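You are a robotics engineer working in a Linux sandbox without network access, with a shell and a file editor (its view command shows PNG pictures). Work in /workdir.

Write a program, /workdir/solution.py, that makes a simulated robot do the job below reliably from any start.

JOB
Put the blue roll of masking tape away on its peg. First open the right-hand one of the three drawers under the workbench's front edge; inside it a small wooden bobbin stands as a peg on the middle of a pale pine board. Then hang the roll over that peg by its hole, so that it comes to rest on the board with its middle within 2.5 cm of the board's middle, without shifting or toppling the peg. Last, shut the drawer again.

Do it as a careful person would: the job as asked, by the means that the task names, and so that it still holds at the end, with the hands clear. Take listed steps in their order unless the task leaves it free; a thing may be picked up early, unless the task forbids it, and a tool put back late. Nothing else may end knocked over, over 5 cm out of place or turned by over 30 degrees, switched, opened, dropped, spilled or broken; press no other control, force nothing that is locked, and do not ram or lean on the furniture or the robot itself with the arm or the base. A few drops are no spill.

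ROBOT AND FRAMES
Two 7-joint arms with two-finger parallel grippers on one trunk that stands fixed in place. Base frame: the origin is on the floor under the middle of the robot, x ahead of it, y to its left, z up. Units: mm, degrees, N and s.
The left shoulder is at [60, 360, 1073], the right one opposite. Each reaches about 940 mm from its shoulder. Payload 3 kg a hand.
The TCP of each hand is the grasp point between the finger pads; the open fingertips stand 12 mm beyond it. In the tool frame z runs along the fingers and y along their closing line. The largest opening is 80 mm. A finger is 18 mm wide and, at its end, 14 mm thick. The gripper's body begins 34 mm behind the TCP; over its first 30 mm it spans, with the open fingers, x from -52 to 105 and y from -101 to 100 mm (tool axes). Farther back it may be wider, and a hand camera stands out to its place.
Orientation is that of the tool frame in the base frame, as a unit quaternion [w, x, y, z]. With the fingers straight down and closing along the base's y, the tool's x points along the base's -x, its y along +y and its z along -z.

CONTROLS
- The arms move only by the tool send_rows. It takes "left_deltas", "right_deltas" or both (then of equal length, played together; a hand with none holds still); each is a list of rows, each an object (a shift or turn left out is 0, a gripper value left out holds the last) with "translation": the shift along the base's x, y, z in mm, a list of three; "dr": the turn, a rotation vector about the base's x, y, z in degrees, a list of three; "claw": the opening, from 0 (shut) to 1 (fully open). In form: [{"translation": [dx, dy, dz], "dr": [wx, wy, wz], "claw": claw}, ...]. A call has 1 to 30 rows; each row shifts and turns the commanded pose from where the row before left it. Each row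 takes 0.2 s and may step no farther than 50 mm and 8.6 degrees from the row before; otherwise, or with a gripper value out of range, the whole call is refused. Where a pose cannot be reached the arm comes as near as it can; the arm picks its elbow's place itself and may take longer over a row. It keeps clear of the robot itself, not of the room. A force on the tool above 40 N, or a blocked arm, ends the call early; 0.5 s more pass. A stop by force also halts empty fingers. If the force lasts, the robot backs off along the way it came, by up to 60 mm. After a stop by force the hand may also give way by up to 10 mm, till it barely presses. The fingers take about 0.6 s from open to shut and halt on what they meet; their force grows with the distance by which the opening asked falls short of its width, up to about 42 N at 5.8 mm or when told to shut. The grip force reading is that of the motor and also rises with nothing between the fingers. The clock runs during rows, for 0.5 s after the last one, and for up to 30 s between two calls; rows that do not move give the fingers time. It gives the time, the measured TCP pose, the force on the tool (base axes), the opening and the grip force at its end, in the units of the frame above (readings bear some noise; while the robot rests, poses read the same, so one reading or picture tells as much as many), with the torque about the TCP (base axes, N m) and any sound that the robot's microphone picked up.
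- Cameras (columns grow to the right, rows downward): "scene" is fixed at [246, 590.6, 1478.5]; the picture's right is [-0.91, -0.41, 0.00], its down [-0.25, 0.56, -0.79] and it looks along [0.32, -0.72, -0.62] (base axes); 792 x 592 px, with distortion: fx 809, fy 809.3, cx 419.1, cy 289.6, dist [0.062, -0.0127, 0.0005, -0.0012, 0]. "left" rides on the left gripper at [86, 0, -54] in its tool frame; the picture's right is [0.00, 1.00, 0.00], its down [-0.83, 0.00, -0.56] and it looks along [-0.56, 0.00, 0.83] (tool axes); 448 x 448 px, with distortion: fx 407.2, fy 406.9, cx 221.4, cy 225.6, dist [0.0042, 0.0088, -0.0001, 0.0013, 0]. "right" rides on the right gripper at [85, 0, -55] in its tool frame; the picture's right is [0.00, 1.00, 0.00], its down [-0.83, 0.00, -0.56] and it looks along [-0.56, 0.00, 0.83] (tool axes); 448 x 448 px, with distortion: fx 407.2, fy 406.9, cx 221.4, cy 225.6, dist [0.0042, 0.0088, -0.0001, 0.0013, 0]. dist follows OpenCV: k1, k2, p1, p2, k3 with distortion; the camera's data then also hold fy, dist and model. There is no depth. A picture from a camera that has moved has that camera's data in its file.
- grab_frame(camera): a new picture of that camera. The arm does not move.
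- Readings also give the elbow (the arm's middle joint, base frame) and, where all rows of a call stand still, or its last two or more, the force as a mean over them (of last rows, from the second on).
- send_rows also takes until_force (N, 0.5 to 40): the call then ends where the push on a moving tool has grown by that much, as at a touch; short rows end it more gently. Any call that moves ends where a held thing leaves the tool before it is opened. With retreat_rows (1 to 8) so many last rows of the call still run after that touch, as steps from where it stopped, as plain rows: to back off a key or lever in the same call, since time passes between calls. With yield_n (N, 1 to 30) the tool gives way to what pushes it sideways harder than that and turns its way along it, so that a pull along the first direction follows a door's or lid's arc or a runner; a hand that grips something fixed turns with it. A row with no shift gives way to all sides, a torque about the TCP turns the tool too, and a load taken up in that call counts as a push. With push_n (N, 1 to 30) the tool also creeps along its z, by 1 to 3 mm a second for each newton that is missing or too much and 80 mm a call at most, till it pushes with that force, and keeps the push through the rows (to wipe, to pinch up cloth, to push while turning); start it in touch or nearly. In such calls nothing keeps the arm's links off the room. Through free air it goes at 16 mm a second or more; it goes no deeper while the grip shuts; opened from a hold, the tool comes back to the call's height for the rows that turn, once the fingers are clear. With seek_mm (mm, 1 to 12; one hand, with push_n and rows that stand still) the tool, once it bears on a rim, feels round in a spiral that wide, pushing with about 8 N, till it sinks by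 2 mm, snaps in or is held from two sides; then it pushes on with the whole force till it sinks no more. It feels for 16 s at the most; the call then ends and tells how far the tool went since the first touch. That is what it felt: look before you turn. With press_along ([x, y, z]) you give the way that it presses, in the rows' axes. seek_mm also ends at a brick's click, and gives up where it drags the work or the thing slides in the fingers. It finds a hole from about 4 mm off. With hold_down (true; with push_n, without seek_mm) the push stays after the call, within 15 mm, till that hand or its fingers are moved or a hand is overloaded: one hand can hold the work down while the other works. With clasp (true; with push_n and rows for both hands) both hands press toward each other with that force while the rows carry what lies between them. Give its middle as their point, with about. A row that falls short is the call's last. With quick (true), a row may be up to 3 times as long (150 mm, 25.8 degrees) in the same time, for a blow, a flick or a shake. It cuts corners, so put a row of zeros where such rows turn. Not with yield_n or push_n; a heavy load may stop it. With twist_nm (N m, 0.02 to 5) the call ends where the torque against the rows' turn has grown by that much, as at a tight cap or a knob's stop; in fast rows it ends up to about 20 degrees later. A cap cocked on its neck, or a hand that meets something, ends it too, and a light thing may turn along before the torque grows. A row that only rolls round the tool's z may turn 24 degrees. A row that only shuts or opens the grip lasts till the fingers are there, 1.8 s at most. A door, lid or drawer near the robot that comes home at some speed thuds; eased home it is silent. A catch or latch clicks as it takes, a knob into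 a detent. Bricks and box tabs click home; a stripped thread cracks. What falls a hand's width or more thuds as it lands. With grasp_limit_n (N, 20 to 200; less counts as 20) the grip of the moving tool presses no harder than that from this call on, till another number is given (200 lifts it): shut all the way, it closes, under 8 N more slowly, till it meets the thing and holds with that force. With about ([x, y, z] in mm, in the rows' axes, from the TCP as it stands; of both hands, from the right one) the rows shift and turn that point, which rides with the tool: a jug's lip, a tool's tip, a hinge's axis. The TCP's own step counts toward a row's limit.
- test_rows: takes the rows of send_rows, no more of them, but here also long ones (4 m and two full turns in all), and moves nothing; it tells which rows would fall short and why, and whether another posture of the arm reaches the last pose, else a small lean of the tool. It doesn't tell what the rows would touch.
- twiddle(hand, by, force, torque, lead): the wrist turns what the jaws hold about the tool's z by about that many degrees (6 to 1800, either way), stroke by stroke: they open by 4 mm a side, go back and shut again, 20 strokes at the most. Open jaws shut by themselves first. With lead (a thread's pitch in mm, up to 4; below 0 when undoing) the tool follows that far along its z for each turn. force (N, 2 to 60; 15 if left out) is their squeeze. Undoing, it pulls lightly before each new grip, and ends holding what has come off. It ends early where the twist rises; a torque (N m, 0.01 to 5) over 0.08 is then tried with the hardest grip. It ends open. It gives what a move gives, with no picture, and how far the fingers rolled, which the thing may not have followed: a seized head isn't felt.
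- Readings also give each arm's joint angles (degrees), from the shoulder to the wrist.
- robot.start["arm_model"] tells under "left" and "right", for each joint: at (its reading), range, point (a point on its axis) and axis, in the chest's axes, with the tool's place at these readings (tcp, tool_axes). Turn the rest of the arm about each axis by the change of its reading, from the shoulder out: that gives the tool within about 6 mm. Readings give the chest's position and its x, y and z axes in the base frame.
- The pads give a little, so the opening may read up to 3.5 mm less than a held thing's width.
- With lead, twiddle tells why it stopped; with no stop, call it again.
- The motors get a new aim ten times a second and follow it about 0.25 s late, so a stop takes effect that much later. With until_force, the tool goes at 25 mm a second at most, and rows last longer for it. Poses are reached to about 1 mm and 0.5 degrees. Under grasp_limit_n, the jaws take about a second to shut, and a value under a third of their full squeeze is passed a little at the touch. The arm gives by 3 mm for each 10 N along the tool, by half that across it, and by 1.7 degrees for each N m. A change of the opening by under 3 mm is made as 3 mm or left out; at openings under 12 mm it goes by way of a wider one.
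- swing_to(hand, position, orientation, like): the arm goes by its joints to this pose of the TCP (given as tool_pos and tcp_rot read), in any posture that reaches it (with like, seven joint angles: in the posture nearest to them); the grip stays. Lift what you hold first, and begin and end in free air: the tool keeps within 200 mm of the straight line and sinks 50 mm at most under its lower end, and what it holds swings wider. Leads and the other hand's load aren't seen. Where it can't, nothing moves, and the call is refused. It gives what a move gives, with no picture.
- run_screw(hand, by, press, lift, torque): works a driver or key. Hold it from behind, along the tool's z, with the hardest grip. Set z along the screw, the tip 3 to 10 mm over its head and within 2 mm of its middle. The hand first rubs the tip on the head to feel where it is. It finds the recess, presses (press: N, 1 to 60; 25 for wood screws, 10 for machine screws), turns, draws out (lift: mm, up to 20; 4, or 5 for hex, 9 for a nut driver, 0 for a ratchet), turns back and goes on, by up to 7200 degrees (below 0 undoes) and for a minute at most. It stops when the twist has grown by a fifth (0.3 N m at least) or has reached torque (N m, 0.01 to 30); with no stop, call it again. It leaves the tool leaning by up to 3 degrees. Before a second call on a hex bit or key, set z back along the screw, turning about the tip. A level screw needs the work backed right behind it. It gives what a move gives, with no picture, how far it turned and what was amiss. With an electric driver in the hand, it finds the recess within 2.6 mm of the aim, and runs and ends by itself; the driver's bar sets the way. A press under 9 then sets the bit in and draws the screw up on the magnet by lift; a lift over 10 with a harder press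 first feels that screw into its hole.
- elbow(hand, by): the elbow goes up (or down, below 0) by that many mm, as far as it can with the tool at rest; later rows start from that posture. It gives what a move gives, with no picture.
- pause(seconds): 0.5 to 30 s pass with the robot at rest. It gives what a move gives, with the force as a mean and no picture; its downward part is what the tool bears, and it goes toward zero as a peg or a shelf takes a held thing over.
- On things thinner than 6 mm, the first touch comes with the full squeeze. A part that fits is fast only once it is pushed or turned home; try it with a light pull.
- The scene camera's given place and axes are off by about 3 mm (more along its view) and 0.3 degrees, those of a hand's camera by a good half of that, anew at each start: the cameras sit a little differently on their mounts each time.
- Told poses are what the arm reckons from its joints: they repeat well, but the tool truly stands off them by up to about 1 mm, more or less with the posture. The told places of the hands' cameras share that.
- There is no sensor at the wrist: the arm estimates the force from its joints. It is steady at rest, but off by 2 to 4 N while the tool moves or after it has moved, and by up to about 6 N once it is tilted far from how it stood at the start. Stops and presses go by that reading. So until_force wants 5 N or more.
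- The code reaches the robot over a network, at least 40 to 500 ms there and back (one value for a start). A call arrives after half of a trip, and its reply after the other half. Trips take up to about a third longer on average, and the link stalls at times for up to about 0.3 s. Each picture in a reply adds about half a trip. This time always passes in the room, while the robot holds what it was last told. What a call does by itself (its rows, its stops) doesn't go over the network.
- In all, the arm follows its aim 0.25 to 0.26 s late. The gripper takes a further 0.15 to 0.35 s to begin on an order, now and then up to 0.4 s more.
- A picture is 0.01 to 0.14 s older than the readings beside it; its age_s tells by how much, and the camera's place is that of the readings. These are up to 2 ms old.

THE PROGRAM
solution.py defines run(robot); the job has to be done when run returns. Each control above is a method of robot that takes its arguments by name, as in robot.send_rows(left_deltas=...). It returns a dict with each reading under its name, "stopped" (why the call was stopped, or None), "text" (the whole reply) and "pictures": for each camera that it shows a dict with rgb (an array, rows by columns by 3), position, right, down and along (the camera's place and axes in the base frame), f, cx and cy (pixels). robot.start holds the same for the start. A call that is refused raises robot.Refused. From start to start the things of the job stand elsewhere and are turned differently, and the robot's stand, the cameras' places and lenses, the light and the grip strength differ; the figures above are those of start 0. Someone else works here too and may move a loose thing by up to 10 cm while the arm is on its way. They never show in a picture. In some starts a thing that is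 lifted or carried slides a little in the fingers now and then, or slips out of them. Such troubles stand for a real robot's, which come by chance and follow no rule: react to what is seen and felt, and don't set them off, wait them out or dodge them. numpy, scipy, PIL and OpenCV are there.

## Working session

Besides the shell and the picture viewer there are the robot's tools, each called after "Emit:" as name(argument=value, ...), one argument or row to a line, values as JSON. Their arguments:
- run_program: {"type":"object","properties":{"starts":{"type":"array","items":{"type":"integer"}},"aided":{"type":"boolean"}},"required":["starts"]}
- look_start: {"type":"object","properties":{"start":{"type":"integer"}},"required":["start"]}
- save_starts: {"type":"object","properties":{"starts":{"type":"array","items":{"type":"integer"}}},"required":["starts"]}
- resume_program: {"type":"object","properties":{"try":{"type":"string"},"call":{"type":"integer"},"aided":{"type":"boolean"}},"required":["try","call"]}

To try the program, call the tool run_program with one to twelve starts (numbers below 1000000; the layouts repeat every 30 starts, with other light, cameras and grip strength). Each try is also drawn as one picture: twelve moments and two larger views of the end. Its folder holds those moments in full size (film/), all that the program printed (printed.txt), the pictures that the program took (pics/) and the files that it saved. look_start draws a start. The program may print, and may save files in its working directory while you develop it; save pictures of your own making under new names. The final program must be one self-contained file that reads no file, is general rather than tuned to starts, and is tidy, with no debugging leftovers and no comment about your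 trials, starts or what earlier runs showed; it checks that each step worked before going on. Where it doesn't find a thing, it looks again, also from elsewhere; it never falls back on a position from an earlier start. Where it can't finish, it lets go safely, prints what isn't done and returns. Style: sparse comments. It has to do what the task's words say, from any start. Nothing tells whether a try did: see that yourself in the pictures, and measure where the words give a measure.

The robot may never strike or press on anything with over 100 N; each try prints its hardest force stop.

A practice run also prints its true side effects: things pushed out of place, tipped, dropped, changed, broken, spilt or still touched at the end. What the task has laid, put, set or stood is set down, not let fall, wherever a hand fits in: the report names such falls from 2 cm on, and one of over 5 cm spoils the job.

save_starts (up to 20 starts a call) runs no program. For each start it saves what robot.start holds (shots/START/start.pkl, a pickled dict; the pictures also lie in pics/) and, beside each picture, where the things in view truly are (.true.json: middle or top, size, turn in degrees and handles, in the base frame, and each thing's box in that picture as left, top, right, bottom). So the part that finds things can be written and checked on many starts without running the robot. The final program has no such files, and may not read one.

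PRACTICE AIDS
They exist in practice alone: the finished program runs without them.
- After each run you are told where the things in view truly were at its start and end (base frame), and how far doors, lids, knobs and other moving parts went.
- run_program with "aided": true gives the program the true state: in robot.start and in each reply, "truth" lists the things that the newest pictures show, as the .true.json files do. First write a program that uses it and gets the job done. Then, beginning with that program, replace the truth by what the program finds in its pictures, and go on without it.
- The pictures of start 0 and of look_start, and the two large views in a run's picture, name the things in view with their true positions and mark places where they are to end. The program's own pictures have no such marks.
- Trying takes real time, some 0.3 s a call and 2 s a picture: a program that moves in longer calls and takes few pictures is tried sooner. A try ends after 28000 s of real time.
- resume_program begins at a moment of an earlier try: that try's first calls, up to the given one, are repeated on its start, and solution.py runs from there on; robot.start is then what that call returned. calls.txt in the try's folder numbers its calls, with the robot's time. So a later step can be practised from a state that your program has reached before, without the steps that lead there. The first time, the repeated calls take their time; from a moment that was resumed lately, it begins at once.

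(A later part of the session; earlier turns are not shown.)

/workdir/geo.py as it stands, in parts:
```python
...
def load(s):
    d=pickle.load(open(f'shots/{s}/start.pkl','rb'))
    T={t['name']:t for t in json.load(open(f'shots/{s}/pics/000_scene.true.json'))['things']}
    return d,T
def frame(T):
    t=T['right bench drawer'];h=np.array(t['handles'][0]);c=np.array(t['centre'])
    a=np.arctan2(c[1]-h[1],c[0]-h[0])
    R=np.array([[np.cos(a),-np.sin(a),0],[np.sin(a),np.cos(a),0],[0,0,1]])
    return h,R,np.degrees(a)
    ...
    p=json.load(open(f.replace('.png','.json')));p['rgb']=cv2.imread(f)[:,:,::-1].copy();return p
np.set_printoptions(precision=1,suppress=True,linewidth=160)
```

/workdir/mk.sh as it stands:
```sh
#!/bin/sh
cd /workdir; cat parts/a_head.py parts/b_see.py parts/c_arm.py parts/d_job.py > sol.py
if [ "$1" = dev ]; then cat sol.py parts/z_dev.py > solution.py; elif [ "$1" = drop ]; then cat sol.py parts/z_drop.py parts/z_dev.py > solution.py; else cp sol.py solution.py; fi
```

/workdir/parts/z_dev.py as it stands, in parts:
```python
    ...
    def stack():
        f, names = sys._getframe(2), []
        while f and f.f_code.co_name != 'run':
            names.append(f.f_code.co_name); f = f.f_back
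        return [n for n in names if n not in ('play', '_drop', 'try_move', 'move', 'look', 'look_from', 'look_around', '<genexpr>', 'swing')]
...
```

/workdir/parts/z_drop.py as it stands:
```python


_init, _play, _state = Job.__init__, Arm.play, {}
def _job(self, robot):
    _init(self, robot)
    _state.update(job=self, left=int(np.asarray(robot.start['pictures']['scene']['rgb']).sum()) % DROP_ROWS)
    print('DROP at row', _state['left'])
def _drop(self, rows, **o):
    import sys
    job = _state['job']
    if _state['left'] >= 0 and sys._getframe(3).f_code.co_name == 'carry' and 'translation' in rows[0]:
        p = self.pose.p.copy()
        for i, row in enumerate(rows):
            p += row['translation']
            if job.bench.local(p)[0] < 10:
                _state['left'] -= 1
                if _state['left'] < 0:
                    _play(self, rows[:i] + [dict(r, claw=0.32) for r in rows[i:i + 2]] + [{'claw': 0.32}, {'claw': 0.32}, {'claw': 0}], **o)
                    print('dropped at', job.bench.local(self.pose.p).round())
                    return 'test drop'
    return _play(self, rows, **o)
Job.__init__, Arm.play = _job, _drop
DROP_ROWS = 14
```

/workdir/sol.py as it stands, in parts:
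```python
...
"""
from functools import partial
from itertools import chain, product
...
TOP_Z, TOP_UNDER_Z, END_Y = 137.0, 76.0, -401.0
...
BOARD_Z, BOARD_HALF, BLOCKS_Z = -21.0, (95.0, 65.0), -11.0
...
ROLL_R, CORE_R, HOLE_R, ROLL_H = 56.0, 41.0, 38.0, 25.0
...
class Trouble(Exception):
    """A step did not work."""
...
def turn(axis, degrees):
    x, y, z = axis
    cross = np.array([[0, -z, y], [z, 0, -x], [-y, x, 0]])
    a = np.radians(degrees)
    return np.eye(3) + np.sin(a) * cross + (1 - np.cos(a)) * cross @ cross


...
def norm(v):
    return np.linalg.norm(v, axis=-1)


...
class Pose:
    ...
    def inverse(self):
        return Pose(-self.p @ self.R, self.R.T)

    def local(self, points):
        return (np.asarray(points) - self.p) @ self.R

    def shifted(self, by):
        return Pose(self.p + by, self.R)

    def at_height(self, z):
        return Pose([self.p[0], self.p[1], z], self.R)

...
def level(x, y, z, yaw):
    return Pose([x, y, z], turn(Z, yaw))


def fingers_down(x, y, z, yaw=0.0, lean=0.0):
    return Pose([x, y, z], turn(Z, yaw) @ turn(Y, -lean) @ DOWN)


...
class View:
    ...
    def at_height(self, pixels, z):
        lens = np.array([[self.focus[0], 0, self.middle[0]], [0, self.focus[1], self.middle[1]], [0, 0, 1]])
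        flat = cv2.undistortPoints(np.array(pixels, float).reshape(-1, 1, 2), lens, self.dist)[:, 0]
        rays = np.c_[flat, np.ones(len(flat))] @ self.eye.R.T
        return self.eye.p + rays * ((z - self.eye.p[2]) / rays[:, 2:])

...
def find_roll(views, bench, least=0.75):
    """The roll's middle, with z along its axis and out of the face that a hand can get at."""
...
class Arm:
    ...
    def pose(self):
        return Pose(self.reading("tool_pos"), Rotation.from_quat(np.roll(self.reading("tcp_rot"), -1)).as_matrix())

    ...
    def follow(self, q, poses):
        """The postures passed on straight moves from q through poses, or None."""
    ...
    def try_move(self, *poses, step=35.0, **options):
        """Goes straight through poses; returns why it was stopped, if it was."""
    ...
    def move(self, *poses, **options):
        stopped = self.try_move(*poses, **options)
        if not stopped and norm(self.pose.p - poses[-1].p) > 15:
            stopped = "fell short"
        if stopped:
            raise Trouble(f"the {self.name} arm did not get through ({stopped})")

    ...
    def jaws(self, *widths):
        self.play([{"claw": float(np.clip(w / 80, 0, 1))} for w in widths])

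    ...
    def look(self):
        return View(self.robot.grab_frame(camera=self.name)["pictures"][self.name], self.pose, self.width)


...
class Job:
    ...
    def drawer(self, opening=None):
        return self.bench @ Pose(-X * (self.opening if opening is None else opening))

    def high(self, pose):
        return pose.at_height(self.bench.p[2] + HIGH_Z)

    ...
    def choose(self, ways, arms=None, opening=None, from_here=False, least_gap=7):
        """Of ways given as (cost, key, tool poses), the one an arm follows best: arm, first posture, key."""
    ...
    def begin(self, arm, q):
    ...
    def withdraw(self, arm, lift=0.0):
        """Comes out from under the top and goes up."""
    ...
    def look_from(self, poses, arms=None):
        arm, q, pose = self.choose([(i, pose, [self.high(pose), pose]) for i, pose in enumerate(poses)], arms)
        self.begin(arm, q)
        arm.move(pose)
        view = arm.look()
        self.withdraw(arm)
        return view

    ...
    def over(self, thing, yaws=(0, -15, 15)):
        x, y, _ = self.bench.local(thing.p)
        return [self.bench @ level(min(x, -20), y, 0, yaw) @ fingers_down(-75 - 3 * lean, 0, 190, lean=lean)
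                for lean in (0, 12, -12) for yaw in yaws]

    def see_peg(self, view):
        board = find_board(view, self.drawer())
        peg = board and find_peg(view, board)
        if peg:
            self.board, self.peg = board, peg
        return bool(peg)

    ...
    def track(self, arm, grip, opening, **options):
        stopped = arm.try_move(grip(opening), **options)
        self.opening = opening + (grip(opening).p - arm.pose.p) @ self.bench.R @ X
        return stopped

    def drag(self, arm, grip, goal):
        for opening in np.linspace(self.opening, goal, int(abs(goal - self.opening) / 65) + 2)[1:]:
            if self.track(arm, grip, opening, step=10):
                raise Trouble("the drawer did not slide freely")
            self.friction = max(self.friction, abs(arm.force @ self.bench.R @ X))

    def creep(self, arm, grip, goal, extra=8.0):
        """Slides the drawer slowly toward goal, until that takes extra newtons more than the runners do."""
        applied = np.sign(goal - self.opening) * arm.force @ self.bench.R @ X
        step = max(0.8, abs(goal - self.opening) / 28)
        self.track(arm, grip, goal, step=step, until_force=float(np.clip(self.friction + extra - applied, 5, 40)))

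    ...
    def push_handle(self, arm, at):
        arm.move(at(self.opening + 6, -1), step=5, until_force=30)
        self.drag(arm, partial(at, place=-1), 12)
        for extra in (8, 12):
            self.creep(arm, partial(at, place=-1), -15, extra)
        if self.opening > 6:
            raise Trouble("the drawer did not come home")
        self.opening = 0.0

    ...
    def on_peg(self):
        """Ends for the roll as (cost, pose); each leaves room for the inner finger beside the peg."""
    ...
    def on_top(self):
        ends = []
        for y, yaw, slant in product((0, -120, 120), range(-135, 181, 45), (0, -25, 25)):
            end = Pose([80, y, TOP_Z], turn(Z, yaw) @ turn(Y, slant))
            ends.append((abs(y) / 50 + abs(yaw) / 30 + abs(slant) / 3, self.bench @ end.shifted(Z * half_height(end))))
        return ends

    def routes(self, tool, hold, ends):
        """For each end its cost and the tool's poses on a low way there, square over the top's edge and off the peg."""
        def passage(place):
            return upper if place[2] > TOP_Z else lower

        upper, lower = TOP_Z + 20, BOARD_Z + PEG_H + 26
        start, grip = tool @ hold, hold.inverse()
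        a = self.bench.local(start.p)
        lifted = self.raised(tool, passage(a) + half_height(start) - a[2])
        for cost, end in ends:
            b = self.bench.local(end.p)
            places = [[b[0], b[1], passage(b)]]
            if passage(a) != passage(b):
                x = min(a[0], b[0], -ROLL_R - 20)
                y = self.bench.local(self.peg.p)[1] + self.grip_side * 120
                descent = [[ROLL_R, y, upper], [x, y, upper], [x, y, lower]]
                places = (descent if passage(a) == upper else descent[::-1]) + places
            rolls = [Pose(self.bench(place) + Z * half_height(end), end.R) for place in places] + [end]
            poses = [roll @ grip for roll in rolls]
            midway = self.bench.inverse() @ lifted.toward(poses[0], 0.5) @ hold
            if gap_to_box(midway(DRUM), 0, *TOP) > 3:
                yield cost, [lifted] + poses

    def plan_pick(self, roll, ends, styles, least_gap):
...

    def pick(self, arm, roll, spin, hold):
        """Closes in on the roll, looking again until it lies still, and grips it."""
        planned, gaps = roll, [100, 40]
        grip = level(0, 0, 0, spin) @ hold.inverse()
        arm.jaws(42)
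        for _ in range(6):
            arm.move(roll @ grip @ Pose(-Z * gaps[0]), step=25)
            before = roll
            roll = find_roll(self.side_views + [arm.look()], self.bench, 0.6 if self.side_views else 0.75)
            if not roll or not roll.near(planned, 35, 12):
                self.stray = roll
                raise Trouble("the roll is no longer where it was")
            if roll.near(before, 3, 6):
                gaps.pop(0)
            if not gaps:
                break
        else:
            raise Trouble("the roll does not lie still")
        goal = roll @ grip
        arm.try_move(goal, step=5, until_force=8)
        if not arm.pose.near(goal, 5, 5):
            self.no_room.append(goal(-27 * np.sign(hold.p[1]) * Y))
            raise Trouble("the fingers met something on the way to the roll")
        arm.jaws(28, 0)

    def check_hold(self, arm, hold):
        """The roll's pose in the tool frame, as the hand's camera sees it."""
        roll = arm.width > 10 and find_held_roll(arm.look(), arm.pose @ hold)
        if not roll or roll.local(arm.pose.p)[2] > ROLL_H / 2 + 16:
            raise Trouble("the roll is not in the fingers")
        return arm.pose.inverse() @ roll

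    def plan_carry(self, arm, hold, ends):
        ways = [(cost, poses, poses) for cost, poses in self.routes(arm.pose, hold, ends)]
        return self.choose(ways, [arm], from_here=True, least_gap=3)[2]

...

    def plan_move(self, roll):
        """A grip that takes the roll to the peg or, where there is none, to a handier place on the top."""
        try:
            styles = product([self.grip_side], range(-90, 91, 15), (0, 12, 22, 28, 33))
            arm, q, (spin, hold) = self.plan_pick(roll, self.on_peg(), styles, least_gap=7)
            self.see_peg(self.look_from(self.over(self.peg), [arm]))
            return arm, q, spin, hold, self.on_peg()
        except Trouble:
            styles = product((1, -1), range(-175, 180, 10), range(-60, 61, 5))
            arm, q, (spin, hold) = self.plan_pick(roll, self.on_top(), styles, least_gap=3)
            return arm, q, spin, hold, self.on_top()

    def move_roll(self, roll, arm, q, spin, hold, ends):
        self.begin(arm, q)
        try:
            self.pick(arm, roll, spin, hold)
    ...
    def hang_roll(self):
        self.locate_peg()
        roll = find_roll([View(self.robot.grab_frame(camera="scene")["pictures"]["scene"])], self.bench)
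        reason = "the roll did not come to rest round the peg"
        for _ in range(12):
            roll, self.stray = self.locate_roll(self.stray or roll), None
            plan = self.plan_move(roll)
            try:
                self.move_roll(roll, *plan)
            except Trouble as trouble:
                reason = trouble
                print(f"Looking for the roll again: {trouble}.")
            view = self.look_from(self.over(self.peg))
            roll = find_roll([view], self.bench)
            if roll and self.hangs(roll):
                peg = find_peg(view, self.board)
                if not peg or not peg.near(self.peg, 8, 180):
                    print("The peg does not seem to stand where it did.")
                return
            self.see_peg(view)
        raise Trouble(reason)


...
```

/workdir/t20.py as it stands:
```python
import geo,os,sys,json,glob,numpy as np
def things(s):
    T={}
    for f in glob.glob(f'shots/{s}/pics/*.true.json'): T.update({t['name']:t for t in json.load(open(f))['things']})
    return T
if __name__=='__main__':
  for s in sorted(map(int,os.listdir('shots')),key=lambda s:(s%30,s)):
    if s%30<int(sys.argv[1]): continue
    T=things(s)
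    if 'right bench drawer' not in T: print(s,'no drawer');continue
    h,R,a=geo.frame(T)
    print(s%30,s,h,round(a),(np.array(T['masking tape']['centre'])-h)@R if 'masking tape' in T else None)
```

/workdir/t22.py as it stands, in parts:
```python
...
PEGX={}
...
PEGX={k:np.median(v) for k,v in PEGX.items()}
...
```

Emit:
run_program(
  starts=[1088,1003,1063,1038,1019,1076,1046,1096,1011,1006],
)

```text
start 1088: the program ran to its end; ended at 93 s after 55 calls; force stops 0; side effects: none; picture: runs/028_start1088/film.png
truly, at the start (base frame, mm): right bench drawer middle [999.0, -80.0, 717.0], slid to 0.0 (shut 0.0, open 359.0); masking tape middle [927.0, -176.0, 877.0], turned -44.0 degrees
truly, at the end (base frame, mm): right bench drawer middle [722.0, 149.0, 717.0], slid to 358.8 (shut 0.0, open 359.0); masking tape middle [927.0, -176.0, 877.0], turned -44.0 degrees; pine shelf blank middle [710.0, 16.0, 693.0], turned -39.0 degrees; beech bobbin middle [710.0, 16.0, 724.0], turned -129.0 degrees; cork block middle [747.0, 180.0, 698.0], turned -131.0 degrees; cork block middle [800.0, 137.0, 698.0], turned -133.0 degrees; cork block middle [824.0, 273.0, 698.0], turned -131.0 degrees; cork block middle [876.0, 230.0, 698.0], turned -131.0 degrees
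truly, parts that move: right bench drawer slides from 0 (shut) to 359 (open) mm: 0 at the start, 0 to 358.8 on the way, 358.8 at the end; second screw thread slides from 0 (shut) to 12 (open) mm: 0 at the start, 0 to 0 on the way, 0 at the end; second brass screw turns from 0 (shut) to 2160 (open) degrees: 0 at the start, 0 to 0 on the way, 0 at the end; screw thread slides from 0 (shut) to 12 (open) mm: 0 at the start, 0 to 0 on the way, 0 at the end
Stopped: no arm reaches there. Not done: hang the roll on the peg, shut the drawer.

start 1003: the program ran to its end; ended at 203 s after 118 calls; force stops 0; side effects: none; picture: runs/028_start1003/film.png
truly, at the start (base frame, mm): right bench drawer middle [922.0, -307.0, 720.0], slid to 0.0 (shut 0.0, open 359.0); masking tape middle [933.0, -214.0, 880.0], turned -131.0 degrees
truly, at the end (base frame, mm): right bench drawer middle [922.0, -307.0, 720.0], slid to -0.0 (shut 0.0, open 359.0); masking tape middle [914.0, -432.0, 721.0], turned 169.0 degrees; pine shelf blank middle [906.0, -440.0, 696.0], turned -42.0 degrees; beech bobbin middle [906.0, -440.0, 727.0], turned -132.0 degrees
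truly, parts that move: right bench drawer slides from 0 (shut) to 359 (open) mm: 0 at the start, 0 to 358.8 on the way, -0 at the end; second screw thread slides from 0 (shut) to 12 (open) mm: 0 at the start, 0 to 0 on the way, 0 at the end; screw thread slides from 0 (shut) to 12 (open) mm: 0 at the start, 0 to 0 on the way, 0 at the end; walnut peg slides from 0 (shut) to 22 (open) mm: 0 at the start, 0 to 0 on the way, 0 at the end; brass screw turns from 0 (shut) to 2160 (open) degrees: 0 at the start, 0 to 0 on the way, 0 at the end; second brass screw turns from 0 (shut) to 2160 (open) degrees: 0 at the start, 0 to 0 on the way, 0 at the end
The roll hangs on its peg and the drawer is shut.

start 1063: the program ran to its end; ended at 241 s after 123 calls; force stops 0; side effects: none; picture: runs/028_start1063/film.png
truly, at the start (base frame, mm): right bench drawer middle [981.0, 241.0, 713.0], slid to 0.0 (shut 0.0, open 359.0); masking tape middle [922.0, 314.0, 873.0], turned -86.0 degrees
truly, at the end (base frame, mm): right bench drawer middle [981.0, 241.0, 713.0], slid to -0.0 (shut 0.0, open 359.0); masking tape middle [1059.0, 147.0, 714.0], turned -80.0 degrees; pine shelf blank middle [1063.0, 135.0, 689.0], turned 3.0 degrees; beech bobbin middle [1063.0, 135.0, 719.0], turned -87.0 degrees
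truly, parts that move: right bench drawer slides from 0 (shut) to 359 (open) mm: 0 at the start, 0 to 357.2 on the way, -0 at the end; second screw thread slides from 0 (shut) to 12 (open) mm: 0 at the start, 0 to 0 on the way, 0 at the end; screw thread slides from 0 (shut) to 12 (open) mm: 0 at the start, 0 to 0 on the way, 0 at the end; brass screw turns from 0 (shut) to 2160 (open) degrees: 0 at the start, 0 to 0 on the way, 0 at the end; walnut peg slides from 0 (shut) to 22 (open) mm: 0 at the start, 0 to 0 on the way, 0 at the end; second brass screw turns from 0 (shut) to 2160 (open) degrees: 0 at the start, 0 to 0 on the way, 0 at the end
The roll hangs on its peg and the drawer is shut.

start 1038: the program ran to its end; ended at 271 s after 170 calls; force stops 0; side effects: none; picture: runs/028_start1038/film.png
truly, at the start (base frame, mm): right bench drawer middle [1004.0, 22.0, 705.0], slid to 0.0 (shut 0.0, open 359.0); masking tape middle [884.0, 0.0, 865.0], turned -178.0 degrees
truly, at the end (base frame, mm): right bench drawer middle [1004.0, 22.0, 705.0], slid to -0.0 (shut 0.0, open 359.0); masking tape middle [1065.0, -72.0, 706.0], turned -168.0 degrees; pine shelf blank middle [1066.0, -83.0, 681.0], turned 5.0 degrees; beech bobbin middle [1066.0, -83.0, 711.0], turned -85.0 degrees
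truly, parts that move: right bench drawer slides from 0 (shut) to 359 (open) mm: 0 at the start, 0 to 358.8 on the way, -0 at the end; second screw thread slides from 0 (shut) to 12 (open) mm: 0 at the start, 0 to 0 on the way, 0 at the end; second brass screw turns from 0 (shut) to 2160 (open) degrees: 0 at the start, 0 to 0 on the way, 0 at the end; screw thread slides from 0 (shut) to 12 (open) mm: 0 at the start, 0 to 0 on the way, 0 at the end; brass screw turns from 0 (shut) to 2160 (open) degrees: 0 at the start, 0 to 0 on the way, 0 at the end; walnut peg slides from 0 (shut) to 22 (open) mm: 0 at the start, 0 to 0 on the way, 0 at the end
Looking for the roll again: the roll is no longer where it was.
Looking for the roll again: the right arm did not get through (stopped in row 1 (right hand): the held thing left the tool).
The roll hangs on its peg and the drawer is shut.

start 1019: the program ran to its end; ended at 225 s after 120 calls; force stops 0; side effects: none; picture: runs/028_start1019/film.png
truly, at the start (base frame, mm): right bench drawer middle [966.0, -76.0, 712.0], slid to 0.0 (shut 0.0, open 359.0); masking tape middle [776.0, -102.0, 872.0], turned 155.0 degrees
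truly, at the end (base frame, mm): right bench drawer middle [966.0, -76.0, 712.0], slid to -0.0 (shut 0.0, open 359.0); masking tape middle [972.0, -206.0, 713.0], turned 142.0 degrees; pine shelf blank middle [964.0, -215.0, 688.0], turned -38.0 degrees; beech bobbin middle [964.0, -215.0, 719.0], turned -128.0 degrees
truly, parts that move: right bench drawer slides from 0 (shut) to 359 (open) mm: 0 at the start, 0 to 358.8 on the way, -0 at the end; second screw thread slides from 0 (shut) to 12 (open) mm: 0 at the start, 0 to 0 on the way, 0 at the end; second brass screw turns from 0 (shut) to 2160 (open) degrees: 0 at the start, 0 to 0 on the way, 0 at the end; screw thread slides from 0 (shut) to 12 (open) mm: 0 at the start, 0 to 0 on the way, 0 at the end; brass screw turns from 0 (shut) to 2160 (open) degrees: 0 at the start, 0 to 0 on the way, 0 at the end; walnut peg slides from 0 (shut) to 22 (open) mm: 0 at the start, 0 to 0 on the way, 0 at the end
The roll hangs on its peg and the drawer is shut.

start 1076: the program ran to its end; ended at 216 s after 121 calls; force stops 0; side effects: none; picture: runs/028_start1076/film.png
truly, at the start (base frame, mm): right bench drawer middle [947.0, 139.0, 714.0], slid to 0.0 (shut 0.0, open 359.0); masking tape middle [891.0, 5.0, 874.0], turned -78.0 degrees
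truly, at the end (base frame, mm): right bench drawer middle [947.0, 139.0, 714.0], slid to -0.0 (shut 0.0, open 359.0); masking tape middle [1077.0, 47.0, 715.0], turned -101.0 degrees; pine shelf blank middle [1080.0, 35.0, 690.0], turned 2.0 degrees; beech bobbin middle [1080.0, 35.0, 721.0], turned -88.0 degrees
truly, parts that move: right bench drawer slides from 0 (shut) to 359 (open) mm: 0 at the start, 0 to 356.6 on the way, -0 at the end; second screw thread slides from 0 (shut) to 12 (open) mm: 0 at the start, 0 to 0 on the way, 0 at the end; screw thread slides from 0 (shut) to 12 (open) mm: 0 at the start, 0 to 0 on the way, 0 at the end; second brass screw turns from 0 (shut) to 2160 (open) degrees: 0 at the start, 0 to 0 on the way, 0 at the end; brass screw turns from 0 (shut) to 2160 (open) degrees: 0 at the start, 0 to 0 on the way, 0 at the end; walnut peg slides from 0 (shut) to 22 (open) mm: 0 at the start, 0 to 0 on the way, 0 at the end
The roll hangs on its peg and the drawer is shut.

start 1046: the program ran to its end; ended at 222 s after 120 calls; force stops 0; side effects: none; picture: runs/028_start1046/film.png
truly, at the start (base frame, mm): right bench drawer middle [821.0, -144.0, 703.0], slid to 0.0 (shut 0.0, open 359.0); masking tape middle [686.0, -200.0, 863.0], turned -123.0 degrees; pencilled beech rail middle [768.0, -476.0, 863.0], turned -45.0 degrees
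truly, at the end (base frame, mm): right bench drawer middle [821.0, -144.0, 703.0], slid to -0.0 (shut 0.0, open 359.0); masking tape middle [845.0, -300.0, 704.0], turned -110.0 degrees; pine shelf blank middle [841.0, -312.0, 679.0], turned -43.0 degrees; beech bobbin middle [841.0, -312.0, 710.0], turned -133.0 degrees
truly, parts that move: right bench drawer slides from 0 (shut) to 359 (open) mm: 0 at the start, 0 to 354.9 on the way, -0 at the end; brass screw turns from 0 (shut) to 2160 (open) degrees: 0 at the start, 0 to 0 on the way, 0 at the end; screw thread slides from 0 (shut) to 12 (open) mm: 0 at the start, 0 to 0 on the way, 0 at the end; second screw thread slides from 0 (shut) to 12 (open) mm: 0 at the start, 0 to 0 on the way, 0 at the end; second brass screw turns from 0 (shut) to 2160 (open) degrees: 0 at the start, 0 to 0 on the way, 0 at the end; walnut peg slides from 0 (shut) to 22 (open) mm: 0 at the start, 0 to 0 on the way, 0 at the end
The roll hangs on its peg and the drawer is shut.

start 1096: the program ran to its end; ended at 126 s after 73 calls; force stops 0; side effects: none; picture: runs/028_start1096/film.png
truly, at the start (base frame, mm): right bench drawer middle [900.0, 139.0, 720.0], slid to 0.0 (shut 0.0, open 359.0); masking tape middle [889.0, 5.0, 880.0], turned 73.0 degrees; walnut peg middle [974.0, 464.0, 918.0], slid to 0.0 (shut 0.0, open 22.0)
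truly, at the end (base frame, mm): right bench drawer middle [544.0, 98.0, 720.0], slid to 358.1 (shut 0.0, open 359.0); masking tape middle [940.0, 21.0, 880.0], turned 74.0 degrees; pine shelf blank middle [654.0, 0.0, 696.0], turned 7.0 degrees; beech bobbin middle [654.0, 0.0, 727.0], turned -83.0 degrees; cork block middle [562.0, 140.0, 701.0], turned -85.0 degrees; cork block middle [629.0, 149.0, 701.0], turned -87.0 degrees; cork block middle [548.0, 261.0, 701.0], turned -85.0 degrees
truly, parts that move: right bench drawer slides from 0 (shut) to 359 (open) mm: 0 at the start, 0 to 358.1 on the way, 358.1 at the end; walnut peg slides from 0 (shut) to 22 (open) mm: 0 at the start, 0 to 0 on the way, 0 at the end; second screw thread slides from 0 (shut) to 12 (open) mm: 0 at the start, 0 to 0 on the way, 0 at the end; screw thread slides from 0 (shut) to 12 (open) mm: 0 at the start, 0 to 0 on the way, 0 at the end
Looking for the roll again: the roll is no longer where it was.
Stopped: no arm reaches there. Not done: hang the roll on the peg, shut the drawer.

start 1011: the program ran to its end; ended at 218 s after 124 calls; force stops 1, the hardest at 40 N; side effects: none; picture: runs/028_start1011/film.png
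truly, at the start (base frame, mm): right bench drawer middle [916.0, -42.0, 715.0], slid to 0.0 (shut 0.0, open 359.0); masking tape middle [784.0, 13.0, 875.0], turned 37.0 degrees
truly, at the end (base frame, mm): right bench drawer middle [916.0, -42.0, 715.0], slid to -0.0 (shut 0.0, open 359.0); masking tape middle [1034.0, -153.0, 716.0], turned 59.0 degrees; pine shelf blank middle [1040.0, -164.0, 691.0], turned -5.0 degrees; beech bobbin middle [1040.0, -164.0, 722.0], turned -95.0 degrees
truly, parts that move: right bench drawer slides from 0 (shut) to 359 (open) mm: 0 at the start, 0 to 357.3 on the way, -0 at the end; second screw thread slides from 0 (shut) to 12 (open) mm: 0 at the start, 0 to 0 on the way, 0 at the end; second brass screw turns from 0 (shut) to 2160 (open) degrees: 0 at the start, 0 to 0 on the way, 0 at the end; screw thread slides from 0 (shut) to 12 (open) mm: 0 at the start, 0 to 0 on the way, 0 at the end; brass screw turns from 0 (shut) to 2160 (open) degrees: 0 at the start, 0 to 0 on the way, 0 at the end; walnut peg slides from 0 (shut) to 22 (open) mm: 0 at the start, 0 to 0 on the way, 0 at the end
The roll hangs on its peg and the drawer is shut.

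start 1006: the program ran to its end; ended at 255 s after 139 calls; force stops 1, the hardest at 55 N; side effects: none; picture: runs/028_start1006/film.png
truly, at the start (base frame, mm): right bench drawer middle [795.0, 177.0, 703.0], slid to 0.0 (shut 0.0, open 359.0); masking tape middle [784.0, 43.0, 864.0], turned 73.0 degrees; brass screw middle [927.0, 385.0, 906.0], turned to 0.0 degrees (shut 0.0, open 2160.0); second brass screw middle [935.0, 322.0, 906.0], turned to 0.0 degrees (shut 0.0, open 2160.0); screw thread middle [927.0, 385.0, 899.0], slid to 0.0 (shut 0.0, open 12.0); second screw thread middle [935.0, 322.0, 899.0], slid to 0.0 (shut 0.0, open 12.0); brass hinge leaf middle [934.0, 354.0, 895.0], turned -83.0 degrees; hinge board middle [931.0, 354.0, 871.0], turned -83.0 degrees; oak frame rail middle [862.0, 557.0, 871.0], turned -83.0 degrees; oak stile middle [918.0, 508.0, 871.0], turned -83.0 degrees
truly, at the end (base frame, mm): right bench drawer middle [795.0, 177.0, 703.0], slid to -0.0 (shut 0.0, open 359.0); masking tape middle [902.0, 90.0, 705.0], turned 64.0 degrees; pine shelf blank middle [905.0, 79.0, 680.0], turned 7.0 degrees; beech bobbin middle [905.0, 79.0, 710.0], turned -83.0 degrees
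truly, parts that move: right bench drawer slides from 0 (shut) to 359 (open) mm: 0 at the start, 0 to 358.3 on the way, -0 at the end; brass screw turns from 0 (shut) to 2160 (open) degrees: 0 at the start, 0 to 0 on the way, 0 at the end; second brass screw turns from 0 (shut) to 2160 (open) degrees: 0 at the start, 0 to 0 on the way, 0 at the end; screw thread slides from 0 (shut) to 12 (open) mm: 0 at the start, 0 to 0 on the way, 0 at the end; second screw thread slides from 0 (shut) to 12 (open) mm: 0 at the start, 0 to 0 on the way, 0 at the end
Looking for the roll again: the roll is no longer where it was.
The roll hangs on its peg and the drawer is shut.
```

```bash
cd /workdir && for s in 1011 1006; do grep -B2 -A1 "passed its limit" runs/028_start$s/moves.txt | cut -c1-200; echo; done; OMP_NUM_THREADS=1 python3 - <<'E'
import geo,os,re,glob,numpy as np
from t20 import things
P=[]
for s in sorted(map(int,os.listdir('shots'))):
    T=things(s);h,R,a=geo.frame(T)
    h0,R0,_=geo.frame(things(s%30));P.append(h+R@((np.array(things(s%30)['masking tape']['centre'])-h0)@R0))
P=np.array(P)
D=lambda p:np.minimum(np.linalg.norm(p-[60,360,1073],axis=-1),np.linalg.norm(p-[60,-360,1073],axis=-1))
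print(np.sort(D(P))[-30:].round())
rng=np.random.default_rng(0);a=rng.uniform(0,6.283,(500,1));r=rng.uniform(50,100,(500,1))
M=D(P+np.stack([r*np.cos(a),r*np.sin(a),0*a],-1))
for t in (900,930,950,960,975,990,1005): print(t,(D(P)>t).mean().round(3),(M>t).mean().round(4))
for f in sorted(glob.glob('runs/0[12]*/moves.txt')):
    if 'no longer' not in open(f.replace('moves','printed')).read(): continue
    t=open(f).read();t=t[:t.index('check_hold')] if 'check_hold' in t else t
    v=np.array([list(map(float,m.split())) for m in re.findall(r'find_roll \[([^\]]*)\]',t)])
    print(f[5:-10],(v[-1]-v[0])[:2].round(),round(np.linalg.norm(v[-1]-v[0])),round(D(v[0])),round(D(v[-1])))
print(len(glob.glob('runs/0[12]*/moves.txt')))
E
```

```text
198.0 right track<drag [624.4 -13.5 735.6] F [-18.   -3.2  11.5] w 0.0 q [  34.   48.    2.  106. -121.   42.   63.] 
199.9 right track<drag [676.7 -17.  728.1] F [-17.9  -0.6  10.6] w 0.0 q [  40.   59.   -2.   98. -130.   62.   73.] 
203.4 right track<creep [688.1 -17.9 727.8] F [-2.   1.1 -0.5] w 9.9 q [  40.   60.   -2.   96. -131.   63.   74.] stopped in row 15 (right hand): the force on the tool passed its limit at 40 N (the r
207.8 right track<creep [687.5 -18.7 725.6] F [-5.  -0.5  0.7] w 0.0 q [  40.   61.   -3.   95. -131.   65.   74.] stopped in row 19 (right hand): the force on the tool changed by as much as was asked

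236.2 right track<drag [502.1 143.8 723. ] F [-13.5  -5.9  10.1] w 0.0 q [  62.   52.   -8.  101. -110.   38.   63.] 
238.1 right track<drag [556.  150.1 718.9] F [-14.2  -5.6  15.9] w 0.0 q [  67.   63.  -14.   92. -116.   56.   74.] 
242.0 right track<creep [566.7 151.8 715.1] F [1.  0.7 0.1] w 0.3 q [  67.   65.  -14.   90. -117.   58.   74.] stopped in row 16 (right hand): the force on the tool passed its limit at 55 N (the read
246.1 right track<creep [566.8 152.  715.8] F [ 0.9 -1.   3.5] w 0.0 q [  68.   66.  -14.   90. -117.   60.   75.] stopped in row 17 (right hand): the force on the tool changed by as much as was asked

[826. 828. 833. 850. 850. 860. 861. 865. 867. 869. 869. 876. 876. 886. 887. 887. 888. 889. 891. 902. 906. 908. 922. 922. 922. 922. 924. 924. 924. 925.]
900 0.085 0.0881
930 0.0 0.0528
950 0.0 0.0304
960 0.0 0.0222
975 0.0 0.0114
990 0.0 0.0035
1005 0.0 0.0006
010_start1 [-59. -25.] 64 758 696
011_start3 [ 33. -55.] 64 758 809
011_start7 [40. 46.] 62 614 660
012_start2 [-36. -69.] 78 819 814
012_start20 [-2. -3.] 3 677 676
012_start5 [-2. 22.] 22 645 648
013_start37 [-42.  67.] 79 613 590
013_start57 [ 20. -56.] 60 754 794
014_start20 [-12. -74.] 75 677 683
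014_start64 [ 24. -53.] 58 901 904
015_start77 [ 20. -51.] 54 825 856
020_start144 [ 51. -62.] 80 830 897
020_start149 [-12. -88.] 89 647 617
020_start156 [ 33. -73.] 80 662 700
020_start164 [-31.  45.] 55 766 748
022_start156 [67. 15.] 68 662 725
022_start188 [-32.  75.] 81 872 828
022_start189 [ 14. -61.] 63 821 819
028_start1006 [41. 69.] 80 821 835
028_start1038 [ -4. -65.] 65 918 894
028_start1096 [44. 11.] 45 925 961
109
```

```bash
cd /workdir && cp parts/d_job.py parts/d_job6.py && python3 - <<'E'
s=open('parts/d_job.py').read()
def rep(a,b):
    global s
    assert s.count(a)==1,a
    s=s.replace(a,b)
rep('''        arm.move(at(self.opening + 6, -1), step=5, until_force=30)
        self.drag(arm, partial(at, place=-1), 12)
        for extra in (8, 12):
            self.creep(arm, partial(at, place=-1), -15, extra)
''','''        against = partial(at, place=-1)
        arm.move(against(self.opening + 6), step=5, until_force=30)
        self.drag(arm, against, 12)
        # Backing off frees the fingertips of the side load that they have picked up on the bar.
        self.track(arm, against, self.opening + 2)
        for extra in (8, 10):
            self.creep(arm, against, -15, extra)
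''')
old=s[s.index('    def pick(self'):s.index('    def check_hold')]
rep(old,'''    def close_in(self, arm, roll, grip, gaps):
        """Nears grip, given in the roll's frame, by stages; at each it looks again until the roll lies still."""
        planned = roll
        for _ in range(6):
            arm.move(roll @ grip @ Pose(-Z * gaps[0]), step=25)
            before = roll
            roll = find_roll(self.side_views + [arm.look()], self.bench, 0.6 if self.side_views else 0.75)
            if not roll or not roll.near(planned, 35, 12):
                self.stray = roll
                raise Trouble("the roll is no longer where it was")
            if roll.near(before, 3, 6):
                gaps = gaps[1:]
            if not gaps:
                return roll
        raise Trouble("the roll does not lie still")

    def pick(self, arm, roll, spin, hold):
        grip = level(0, 0, 0, spin) @ hold.inverse()
        arm.jaws(42)
        goal = self.close_in(arm, roll, grip, (100, 40)) @ grip
        arm.try_move(goal, step=5, until_force=8)
        if not arm.pose.near(goal, 5, 5):
            self.no_room.append(goal(-27 * np.sign(hold.p[1]) * Y))
            raise Trouble("the fingers did not get down to the roll")
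        arm.jaws(28, 0)

    def plan_draw(self, roll):
        ways = []
        for spin, radius, lean, length in product(range(-80, 81, 10), (25, 42, 49), (33, 42), (90, 50)):
            touch = level(0, 0, 0, spin) @ fingers_down(-radius, 0, ROLL_H / 2 + 15, lean=lean)
            pull = -length * roll.R @ turn(Z, spin) @ X
            near, end = roll @ touch @ Pose(-Z * 100), (roll @ touch).shifted(pull - 8 * Z)
            x, _, z = self.bench.local(roll.p + pull)
            if x > ROLL_R and z > TOP_Z:
                ways.append((radius / 3 - length / 10, (touch, pull), [self.high(near), near, roll @ touch, end]))
        return self.choose(ways, least_gap=5)

    def draw_nearer(self, roll, arm, q, stroke):
        """Slides the roll along the top with the shut fingertips in its hole or on its near rim."""
        touch, pull = stroke
        self.begin(arm, q)
        arm.jaws(0)
        try:
            goal = self.close_in(arm, roll, touch, (100,)) @ touch
            arm.move(goal.shifted(10 * Z), step=8)
            pressing = arm.try_move(goal.shifted(-8 * Z), step=1, until_force=5)
            start = arm.pose.shifted(-1.5 * Z if pressing else 0)
            arm.move(start, start.shifted(pull), step=6)
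        finally:
            arm.move(arm.pose @ Pose(-Z * 60), step=15)
            self.withdraw(arm)

''')
old=s[s.index('    def plan_move'):s.index('        self.begin(arm, q)\n        try:\n            self.pick')]
rep(old,'''    def plan_move(self, roll):
        """A move that takes the roll to the peg or, where there is none, to a handier place on the top."""
        with suppress(Trouble):
            styles = product([self.grip_side], range(-90, 91, 15), (0, 12, 22, 28, 33))
            arm, q, grip = self.plan_pick(roll, self.on_peg(), styles, least_gap=7)
            self.see_peg(self.look_from(self.over(self.peg), [arm]))
            return partial(self.move_roll, roll, arm, q, *grip, self.on_peg())
        with suppress(Trouble):
            styles = product((1, -1), range(-175, 180, 10), range(-60, 61, 5))
            arm, q, grip = self.plan_pick(roll, self.on_top(), styles, least_gap=3)
            return partial(self.move_roll, roll, arm, q, *grip, self.on_top())
        return partial(self.draw_nearer, roll, *self.plan_draw(roll))

    def move_roll(self, roll, arm, q, spin, hold, ends):
''')
rep('''            plan = self.plan_move(roll)
            try:
                self.move_roll(roll, *plan)
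''','''            move = self.plan_move(roll)
            try:
                move()
''')
open('parts/d_job.py','w').write(s)
h=open('parts/a_head.py').read()
if 'suppress' not in h: open('parts/a_head.py','w').write(h.replace('from functools','from contextlib import suppress\nfrom functools'))
E
./mk.sh dev; awk 'length>120' sol.py; cat > t23.py <<'E'
import geo,time,types,sys
from sol import *
d,_=geo.load(0)
for b,pegx,pts in [(level(688,114,730,6.6),310,[(889,5),(915,12),(940,21),(955,15),(962,10),(970,5),(900,-60)]),(level(834,56,727,-39.5),292,[(927,-176),(950,-170),(980,-165),(1000,-160),(1010,-160),(960,-100)])][int(sys.argv[1]):][:1]:
  for p in pts:
    j=Job(types.SimpleNamespace(start=d));j.bench=b;j.opening=357;j.peg=j.drawer()@Pose([pegx,-110,BOARD_Z])
    j.look_from=lambda *a:0;j.see_peg=lambda v:0
    roll=Pose([*p,b.p[2]+TOP_Z+12.5],b.R);t=time.time()
    D=min(norm(roll.p-[60,s*360,1073]) for s in (1,-1))
    try:
        m=j.plan_move(roll);a=m.args
        if m.func.__name__=='draw_nearer':
            touch,pull=a[3];P=a[1].follow(a[2],[roll@touch@Pose(-Z*100),roll@touch]);x='r %.0f lean %.0f pull %s q4 %.0f'%(norm(touch.p[:2]),180-touch.tilt,pull,P[-1][3])
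        else: x='spin %d lean %.0f ends %d'%(a[3],180-a[4].tilt,len(a[5]))
        print(p,round(D),m.func.__name__,a[1].name,x,'t %.1f'%(time.time()-t))
    except Trouble as e: print(p,round(D),e,'t %.1f'%(time.time()-t))
E
export OMP_NUM_THREADS=1; (python3 t23.py 0 > /tmp/c0.txt 2>&1 & python3 t23.py 1 > /tmp/c1.txt 2>&1; wait); cat /tmp/c0.txt /tmp/c1.txt
```

```text
(889, 5) 922 move_roll left spin 0 lean 28 ends 9 t 1.0
(915, 12) 943 draw_nearer left r 25 lean 33 pull [-82.6  35.7   0. ] q4 43 t 5.3
(940, 21) 963 draw_nearer left r 49 lean 33 pull [-82.6  35.7   0. ] q4 47 t 4.5
(955, 15) 979 draw_nearer left r 49 lean 42 pull [-82.6  35.7   0. ] q4 43 t 5.8
(962, 10) 987 draw_nearer left r 49 lean 42 pull [-82.6  35.7   0. ] q4 34 t 5.5
(970, 5) 996 no arm reaches there t 5.5
(900, -60) 913 move_roll right spin 30 lean 28 ends 9 t 0.9
(927, -176) 908 draw_nearer right r 25 lean 33 pull [-88.8  14.9   0. ] q4 62 t 6.0
(950, -170) 931 draw_nearer right r 25 lean 33 pull [-90.   -0.8   0. ] q4 52 t 4.9
(980, -165) 961 draw_nearer right r 49 lean 33 pull [-90.   -0.8   0. ] q4 46 t 4.0
(1000, -160) 981 draw_nearer right r 49 lean 42 pull [-88.5 -16.4   0. ] q4 41 t 4.6
(1010, -160) 991 no arm reaches there t 4.3
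(960, -100) 957 draw_nearer right r 42 lean 33 pull [-84.3 -31.5   0. ] q4 46 t 4.2
```

Emit:
run_program(
  starts=[1088],
)

```text
start 1088: the program ran to its end; ended at 302 s after 166 calls; force stops 0; side effects: none; picture: runs/029_start1088/film.png
truly, at the start (base frame, mm): right bench drawer middle [999.0, -80.0, 717.0], slid to 0.0 (shut 0.0, open 359.0); masking tape middle [927.0, -176.0, 877.0], turned -44.0 degrees
truly, at the end (base frame, mm): right bench drawer middle [999.0, -80.0, 717.0], slid to -0.0 (shut 0.0, open 359.0); masking tape middle [992.0, -203.0, 718.0], turned -38.0 degrees; pine shelf blank middle [987.0, -212.0, 693.0], turned -39.0 degrees; beech bobbin middle [987.0, -212.0, 724.0], turned -129.0 degrees
truly, parts that move: right bench drawer slides from 0 (shut) to 359 (open) mm: 0 at the start, 0 to 357.4 on the way, -0 at the end; second screw thread slides from 0 (shut) to 12 (open) mm: 0 at the start, 0 to 0 on the way, 0 at the end; second brass screw turns from 0 (shut) to 2160 (open) degrees: 0 at the start, 0 to 0 on the way, 0 at the end; screw thread slides from 0 (shut) to 12 (open) mm: 0 at the start, 0 to 0 on the way, 0 at the end; brass screw turns from 0 (shut) to 2160 (open) degrees: 0 at the start, 0 to 0 on the way, 0 at the end
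The roll hangs on its peg and the drawer is shut.
```

```bash
cd /workdir && r=$(ls -d runs/*_start1088 | tail -1); grep -A1 "draw_nearer\|plan_pick\|push_handle\|track<creep" $r/moves.txt | grep -v "^--\|picture" | cut -c1-190; grep "find_roll" $r/moves.txt
```

```text
79.5 left track<creep [593.2 255.5 779.3] F [ 11.5 -11.7  -4.1] w 22.0 q [ 12.  30.  -1. 127.   2.  23.  60.] 
80.3 left ease<slide_by_wall [593.1 255.5 779.3] F [ 6.2 -7.6 -1.1] w 22.0 q [ 13.  30.  -1. 127.   2.  23.  60.] 
   plan_pick FAILED (3.3 s)
   plan_pick FAILED (2.6 s)
100.0 left park<begin [ 399.6  500.3 1130.1] F [0.5 0.4 0. ] w 60.0 q [-22. -34.   0. 143.   0.  72. -23.] 
103.6 right begin<draw_nearer [ 847.3 -173.2 1054.1] F [ 1.4 -3.2 -0.4] w 80.0 q [ 13.  35.   2.  81. -24.  36.  40.] 
105.9 right jaws<draw_nearer [ 847.2 -172.5 1053.9] F [ 1.2 -3.2  0.1] w 0.0 q [ 13.  35.   2.  81. -24.  36.  40.] 
107.1 right close_in<draw_nearer [ 847.5 -172.3  988.5] F [ 2.1 -2.9  0.6] w 0.0 q [ 14.  40.  -0.  83. -26.  29.  43.] 
109.0 right close_in<draw_nearer [ 846.5 -166.4  987.2] F [ 0.5 -2.9  1.1] w 0.0 q [ 15.  40.  -0.  82. -26.  30.  44.] 
113.0 right draw_nearer<hang_roll [ 900.1 -173.9  914.1] F [ 1.6 -2.4 -0.2] w 0.0 q [ 14.  57.  -0.  63. -24.  31.  41.] 
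117.4 right draw_nearer<hang_roll [ 900.1 -174.5  894.5] F [-0.3 -2.4  0.4] w 0.0 q [ 14.  59.  -1.  63. -24.  30.  41.] 
121.2 right draw_nearer<hang_roll [ 811.6 -158.8  895.5] F [ 2.2 -2.2  2.6] w 0.0 q [ 21.  43.  -8.  92. -30.  18.  53.] 
122.8 right draw_nearer<hang_roll [ 779.1 -154.   944.2] F [ 1.9 -2.   0.2] w 0.0 q [ 21.  33.  -6. 100. -33.  20.  55.] 
124.4 right withdraw<draw_nearer [ 779.  -153.4 1054.6] F [ 1.3 -2.1 -0.8] w 0.0 q [ 19.  24.  -2.  98. -27.  31.  47.] 
126.2 right begin<hang_roll [ 652.9   62.8 1053.5] F [-0.5 -1.  -0.3] w 0.0 q [35. 35.  1. 71. -0. 74. 76.] 
   plan_pick FAILED (6.7 s)
   plan_pick right [14.5 36.8  0.3 69.5 -8.4 67.4 52. ] 5 [ 1.2 47.   6.6] yaw -0.0 tilt 170.0 (3.0 s)
151.6 left park<begin [ 400.2  500.3 1129.4] F [ 0.3  1.6 -0.8] w 60.0 q [-22. -34.   0. 143.   0.  72. -23.] 
   plan_pick left [27.1 40.9  0.6 70.3 -2.7 40.8  4.6] 15 [  4.2 -47.    7.9] yaw -0.0 tilt 152.0 (3.0 s)
193.8 left begin<plan_move [ 652.6   60.5 1053.8] F [0.2 0.9 1. ] w 60.0 q [ 24.  21.   3.  93.  -1.  66. -12.] 
275.1 left push_handle<slide_by_handle [682.7 181.7 736.2] F [-2.3  1.4  4.2] w 0.0 q [ -1.  48.  15. 107. 140.  28. -81.] 
277.3 left track<drag [724.6 147.3 736.2] F [-18.5   9.4   9.5] w 0.0 q [  2.  54.  16.  95. 138.  22. -77.] 
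281.9 left track<push_handle [813.5  74.6 728.6] F [-8.8  7.8  8.1] w 0.0 q [  4.  73.  17.  73. 141.  48. -83.] 
286.2 left track<creep [820.9  66.6 725.9] F [-5.7  2.6  3.7] w 0.0 q [  4.  76.  18.  69. 142.  50. -84.] stopped in row 19 (left hand): the force on the tool changed by as much as was aske
289.2 left track<creep [820.7  66.3 725.7] F [-5.4  3.3  4.4] w 0.0 q [  4.  76.  18.  69. 141.  51. -84.] stopped in row 12 (left hand): the force on the tool changed by as much as was aske
291.4 left slide_by_handle<slide_to [767.2 114.  739.6] F [-1.3  0.7  4.2] w 0.0 q [  3.  60.  16.  87. 140.  30. -79.] 
   find_roll [ 925.9 -185.6  876.4] yaw -39.5 tilt 0.0 (0.2 s)
   find_roll [ 924.4 -178.5  876.4] yaw -39.5 tilt 0.0 (0.1 s)
   find_roll [ 925.  -178.4  876.4] yaw -39.5 tilt 0.0 (0.1 s)
   find_roll None (0.0 s)
   find_roll [ 839.7 -160.8  876.4] yaw -39.5 tilt 0.0 (0.1 s)
   find_roll [ 835.6 -162.9  876.4] yaw -39.5 tilt 0.0 (0.1 s)
   find_roll [ 835.9 -163.2  876.4] yaw -39.5 tilt 0.0 (0.1 s)
   find_roll [ 834.3 -162.9  876.4] yaw -39.5 tilt 0.0 (0.1 s)
   find_roll None (0.0 s)
   find_roll [822.2 -84.6 876.4] yaw -39.5 tilt 0.0 (0.1 s)
   find_roll [822.5 -84.1 876.4] yaw -39.5 tilt 0.0 (0.1 s)
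   find_roll [822.8 -84.  876.4] yaw -39.5 tilt 0.0 (0.1 s)
   find_roll [716.4  25.1 718.4] yaw -39.5 tilt 0.0 (0.2 s)
```

```bash
cd /workdir && sed -i 's/self.track(arm, against, self.opening + 2)/self.track(arm, against, self.opening + 9)/; s/descent = \[\[ROLL_R, y, upper\]/descent = [[30, y, upper]/' parts/d_job.py && ./mk.sh dev && cat > t24.py <<'E'
import geo,time,types,sys
from sol import *
from t20 import things
from t22 import PEGX
d,_=geo.load(0)
rng=np.random.default_rng(int(sys.argv[1]));t0=time.time()
D=lambda p:min(norm(p-[60,s*360,1073]) for s in (1,-1))
def chainrun(b,pegx,roll):
    j=Job(types.SimpleNamespace(start=d));j.bench=b;j.opening=357;j.peg=j.drawer()@Pose([pegx,-110,BOARD_Z])
    j.look_from=lambda poses,arms:j.choose([(i,p,[j.high(p),p]) for i,p in enumerate(poses)],arms);j.see_peg=lambda v:0
    out=[]
    try:
        for _ in range(5):
            m=j.plan_move(roll);a=m.args
            if m.func.__name__=='draw_nearer':
                roll=roll.shifted(a[3][1]);out.append('draw')
                continue
            _,arm,q,spin,hold,ends=a
            g=roll@level(0,0,0,spin)@hold.inverse();P=arm.follow(q,[g@Pose(-Z*100),g])
            arm.readings.update({arm.name+'_joint angles':P[-1],arm.name+'_tool_pos':g.p,arm.name+'_tcp_rot':np.roll(Rotation.from_matrix(g.R).as_quat(),1)})
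            e=j.plan_carry(arm,hold,ends)[-1]@hold
            if b.local(e.p)[2]<50: return out+['OK']
            roll=Pose(e.p,b.R).at_height(b.p[2]+TOP_Z+12.5);out.append('%s regrip %d'%(arm.name[0],round(b.local(e.p)[1])))
    except Trouble: return out+['FAIL']
    return out+['LOOP']
if __name__=='__main__':
  n=0
  while time.time()-t0<500:
    k=rng.integers(30);h,R,a=geo.frame(things(k));rp=(np.array(things(k)['masking tape']['centre'])-h)@R
    b=level(rng.uniform(530,840),rng.uniform(-170,230),rng.uniform(712,732),rng.choice([-43,0,0,43])+rng.uniform(-5,5))
    roll=b@Pose([rp[0],rp[1],TOP_Z+12.5])
    if not 830<D(roll.p)<930 or D(b.p)>910: continue
    roll=roll@Pose(turn(Z,rng.uniform(0,360))@X*rng.uniform(50,90))
    x,y,_=b.local(roll.p)
    if x<50: continue
    out=chainrun(b,PEGX[k],roll);n+=1
    if out!=['OK']: print(k,b.p.round(),round(b.yaw),'peg %d roll %d,%d D %d'%(PEGX[k],x,y,D(roll.p)),out,flush=True)
  print(n)
E
export OMP_NUM_THREADS=1; (python3 t24.py 0 > /tmp/c0.txt 2>&1 & python3 t24.py 1 > /tmp/c1.txt 2>&1; wait); cat /tmp/c0.txt /tmp/c1.txt | grep -vF "['draw', 'OK']"; cat /tmp/c0.txt /tmp/c1.txt | grep -cF "['draw', 'OK']"
```

```text
Still running in the background as job /tmp/bash_jobs.1000/053ecb718654 (pid 10795).
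```

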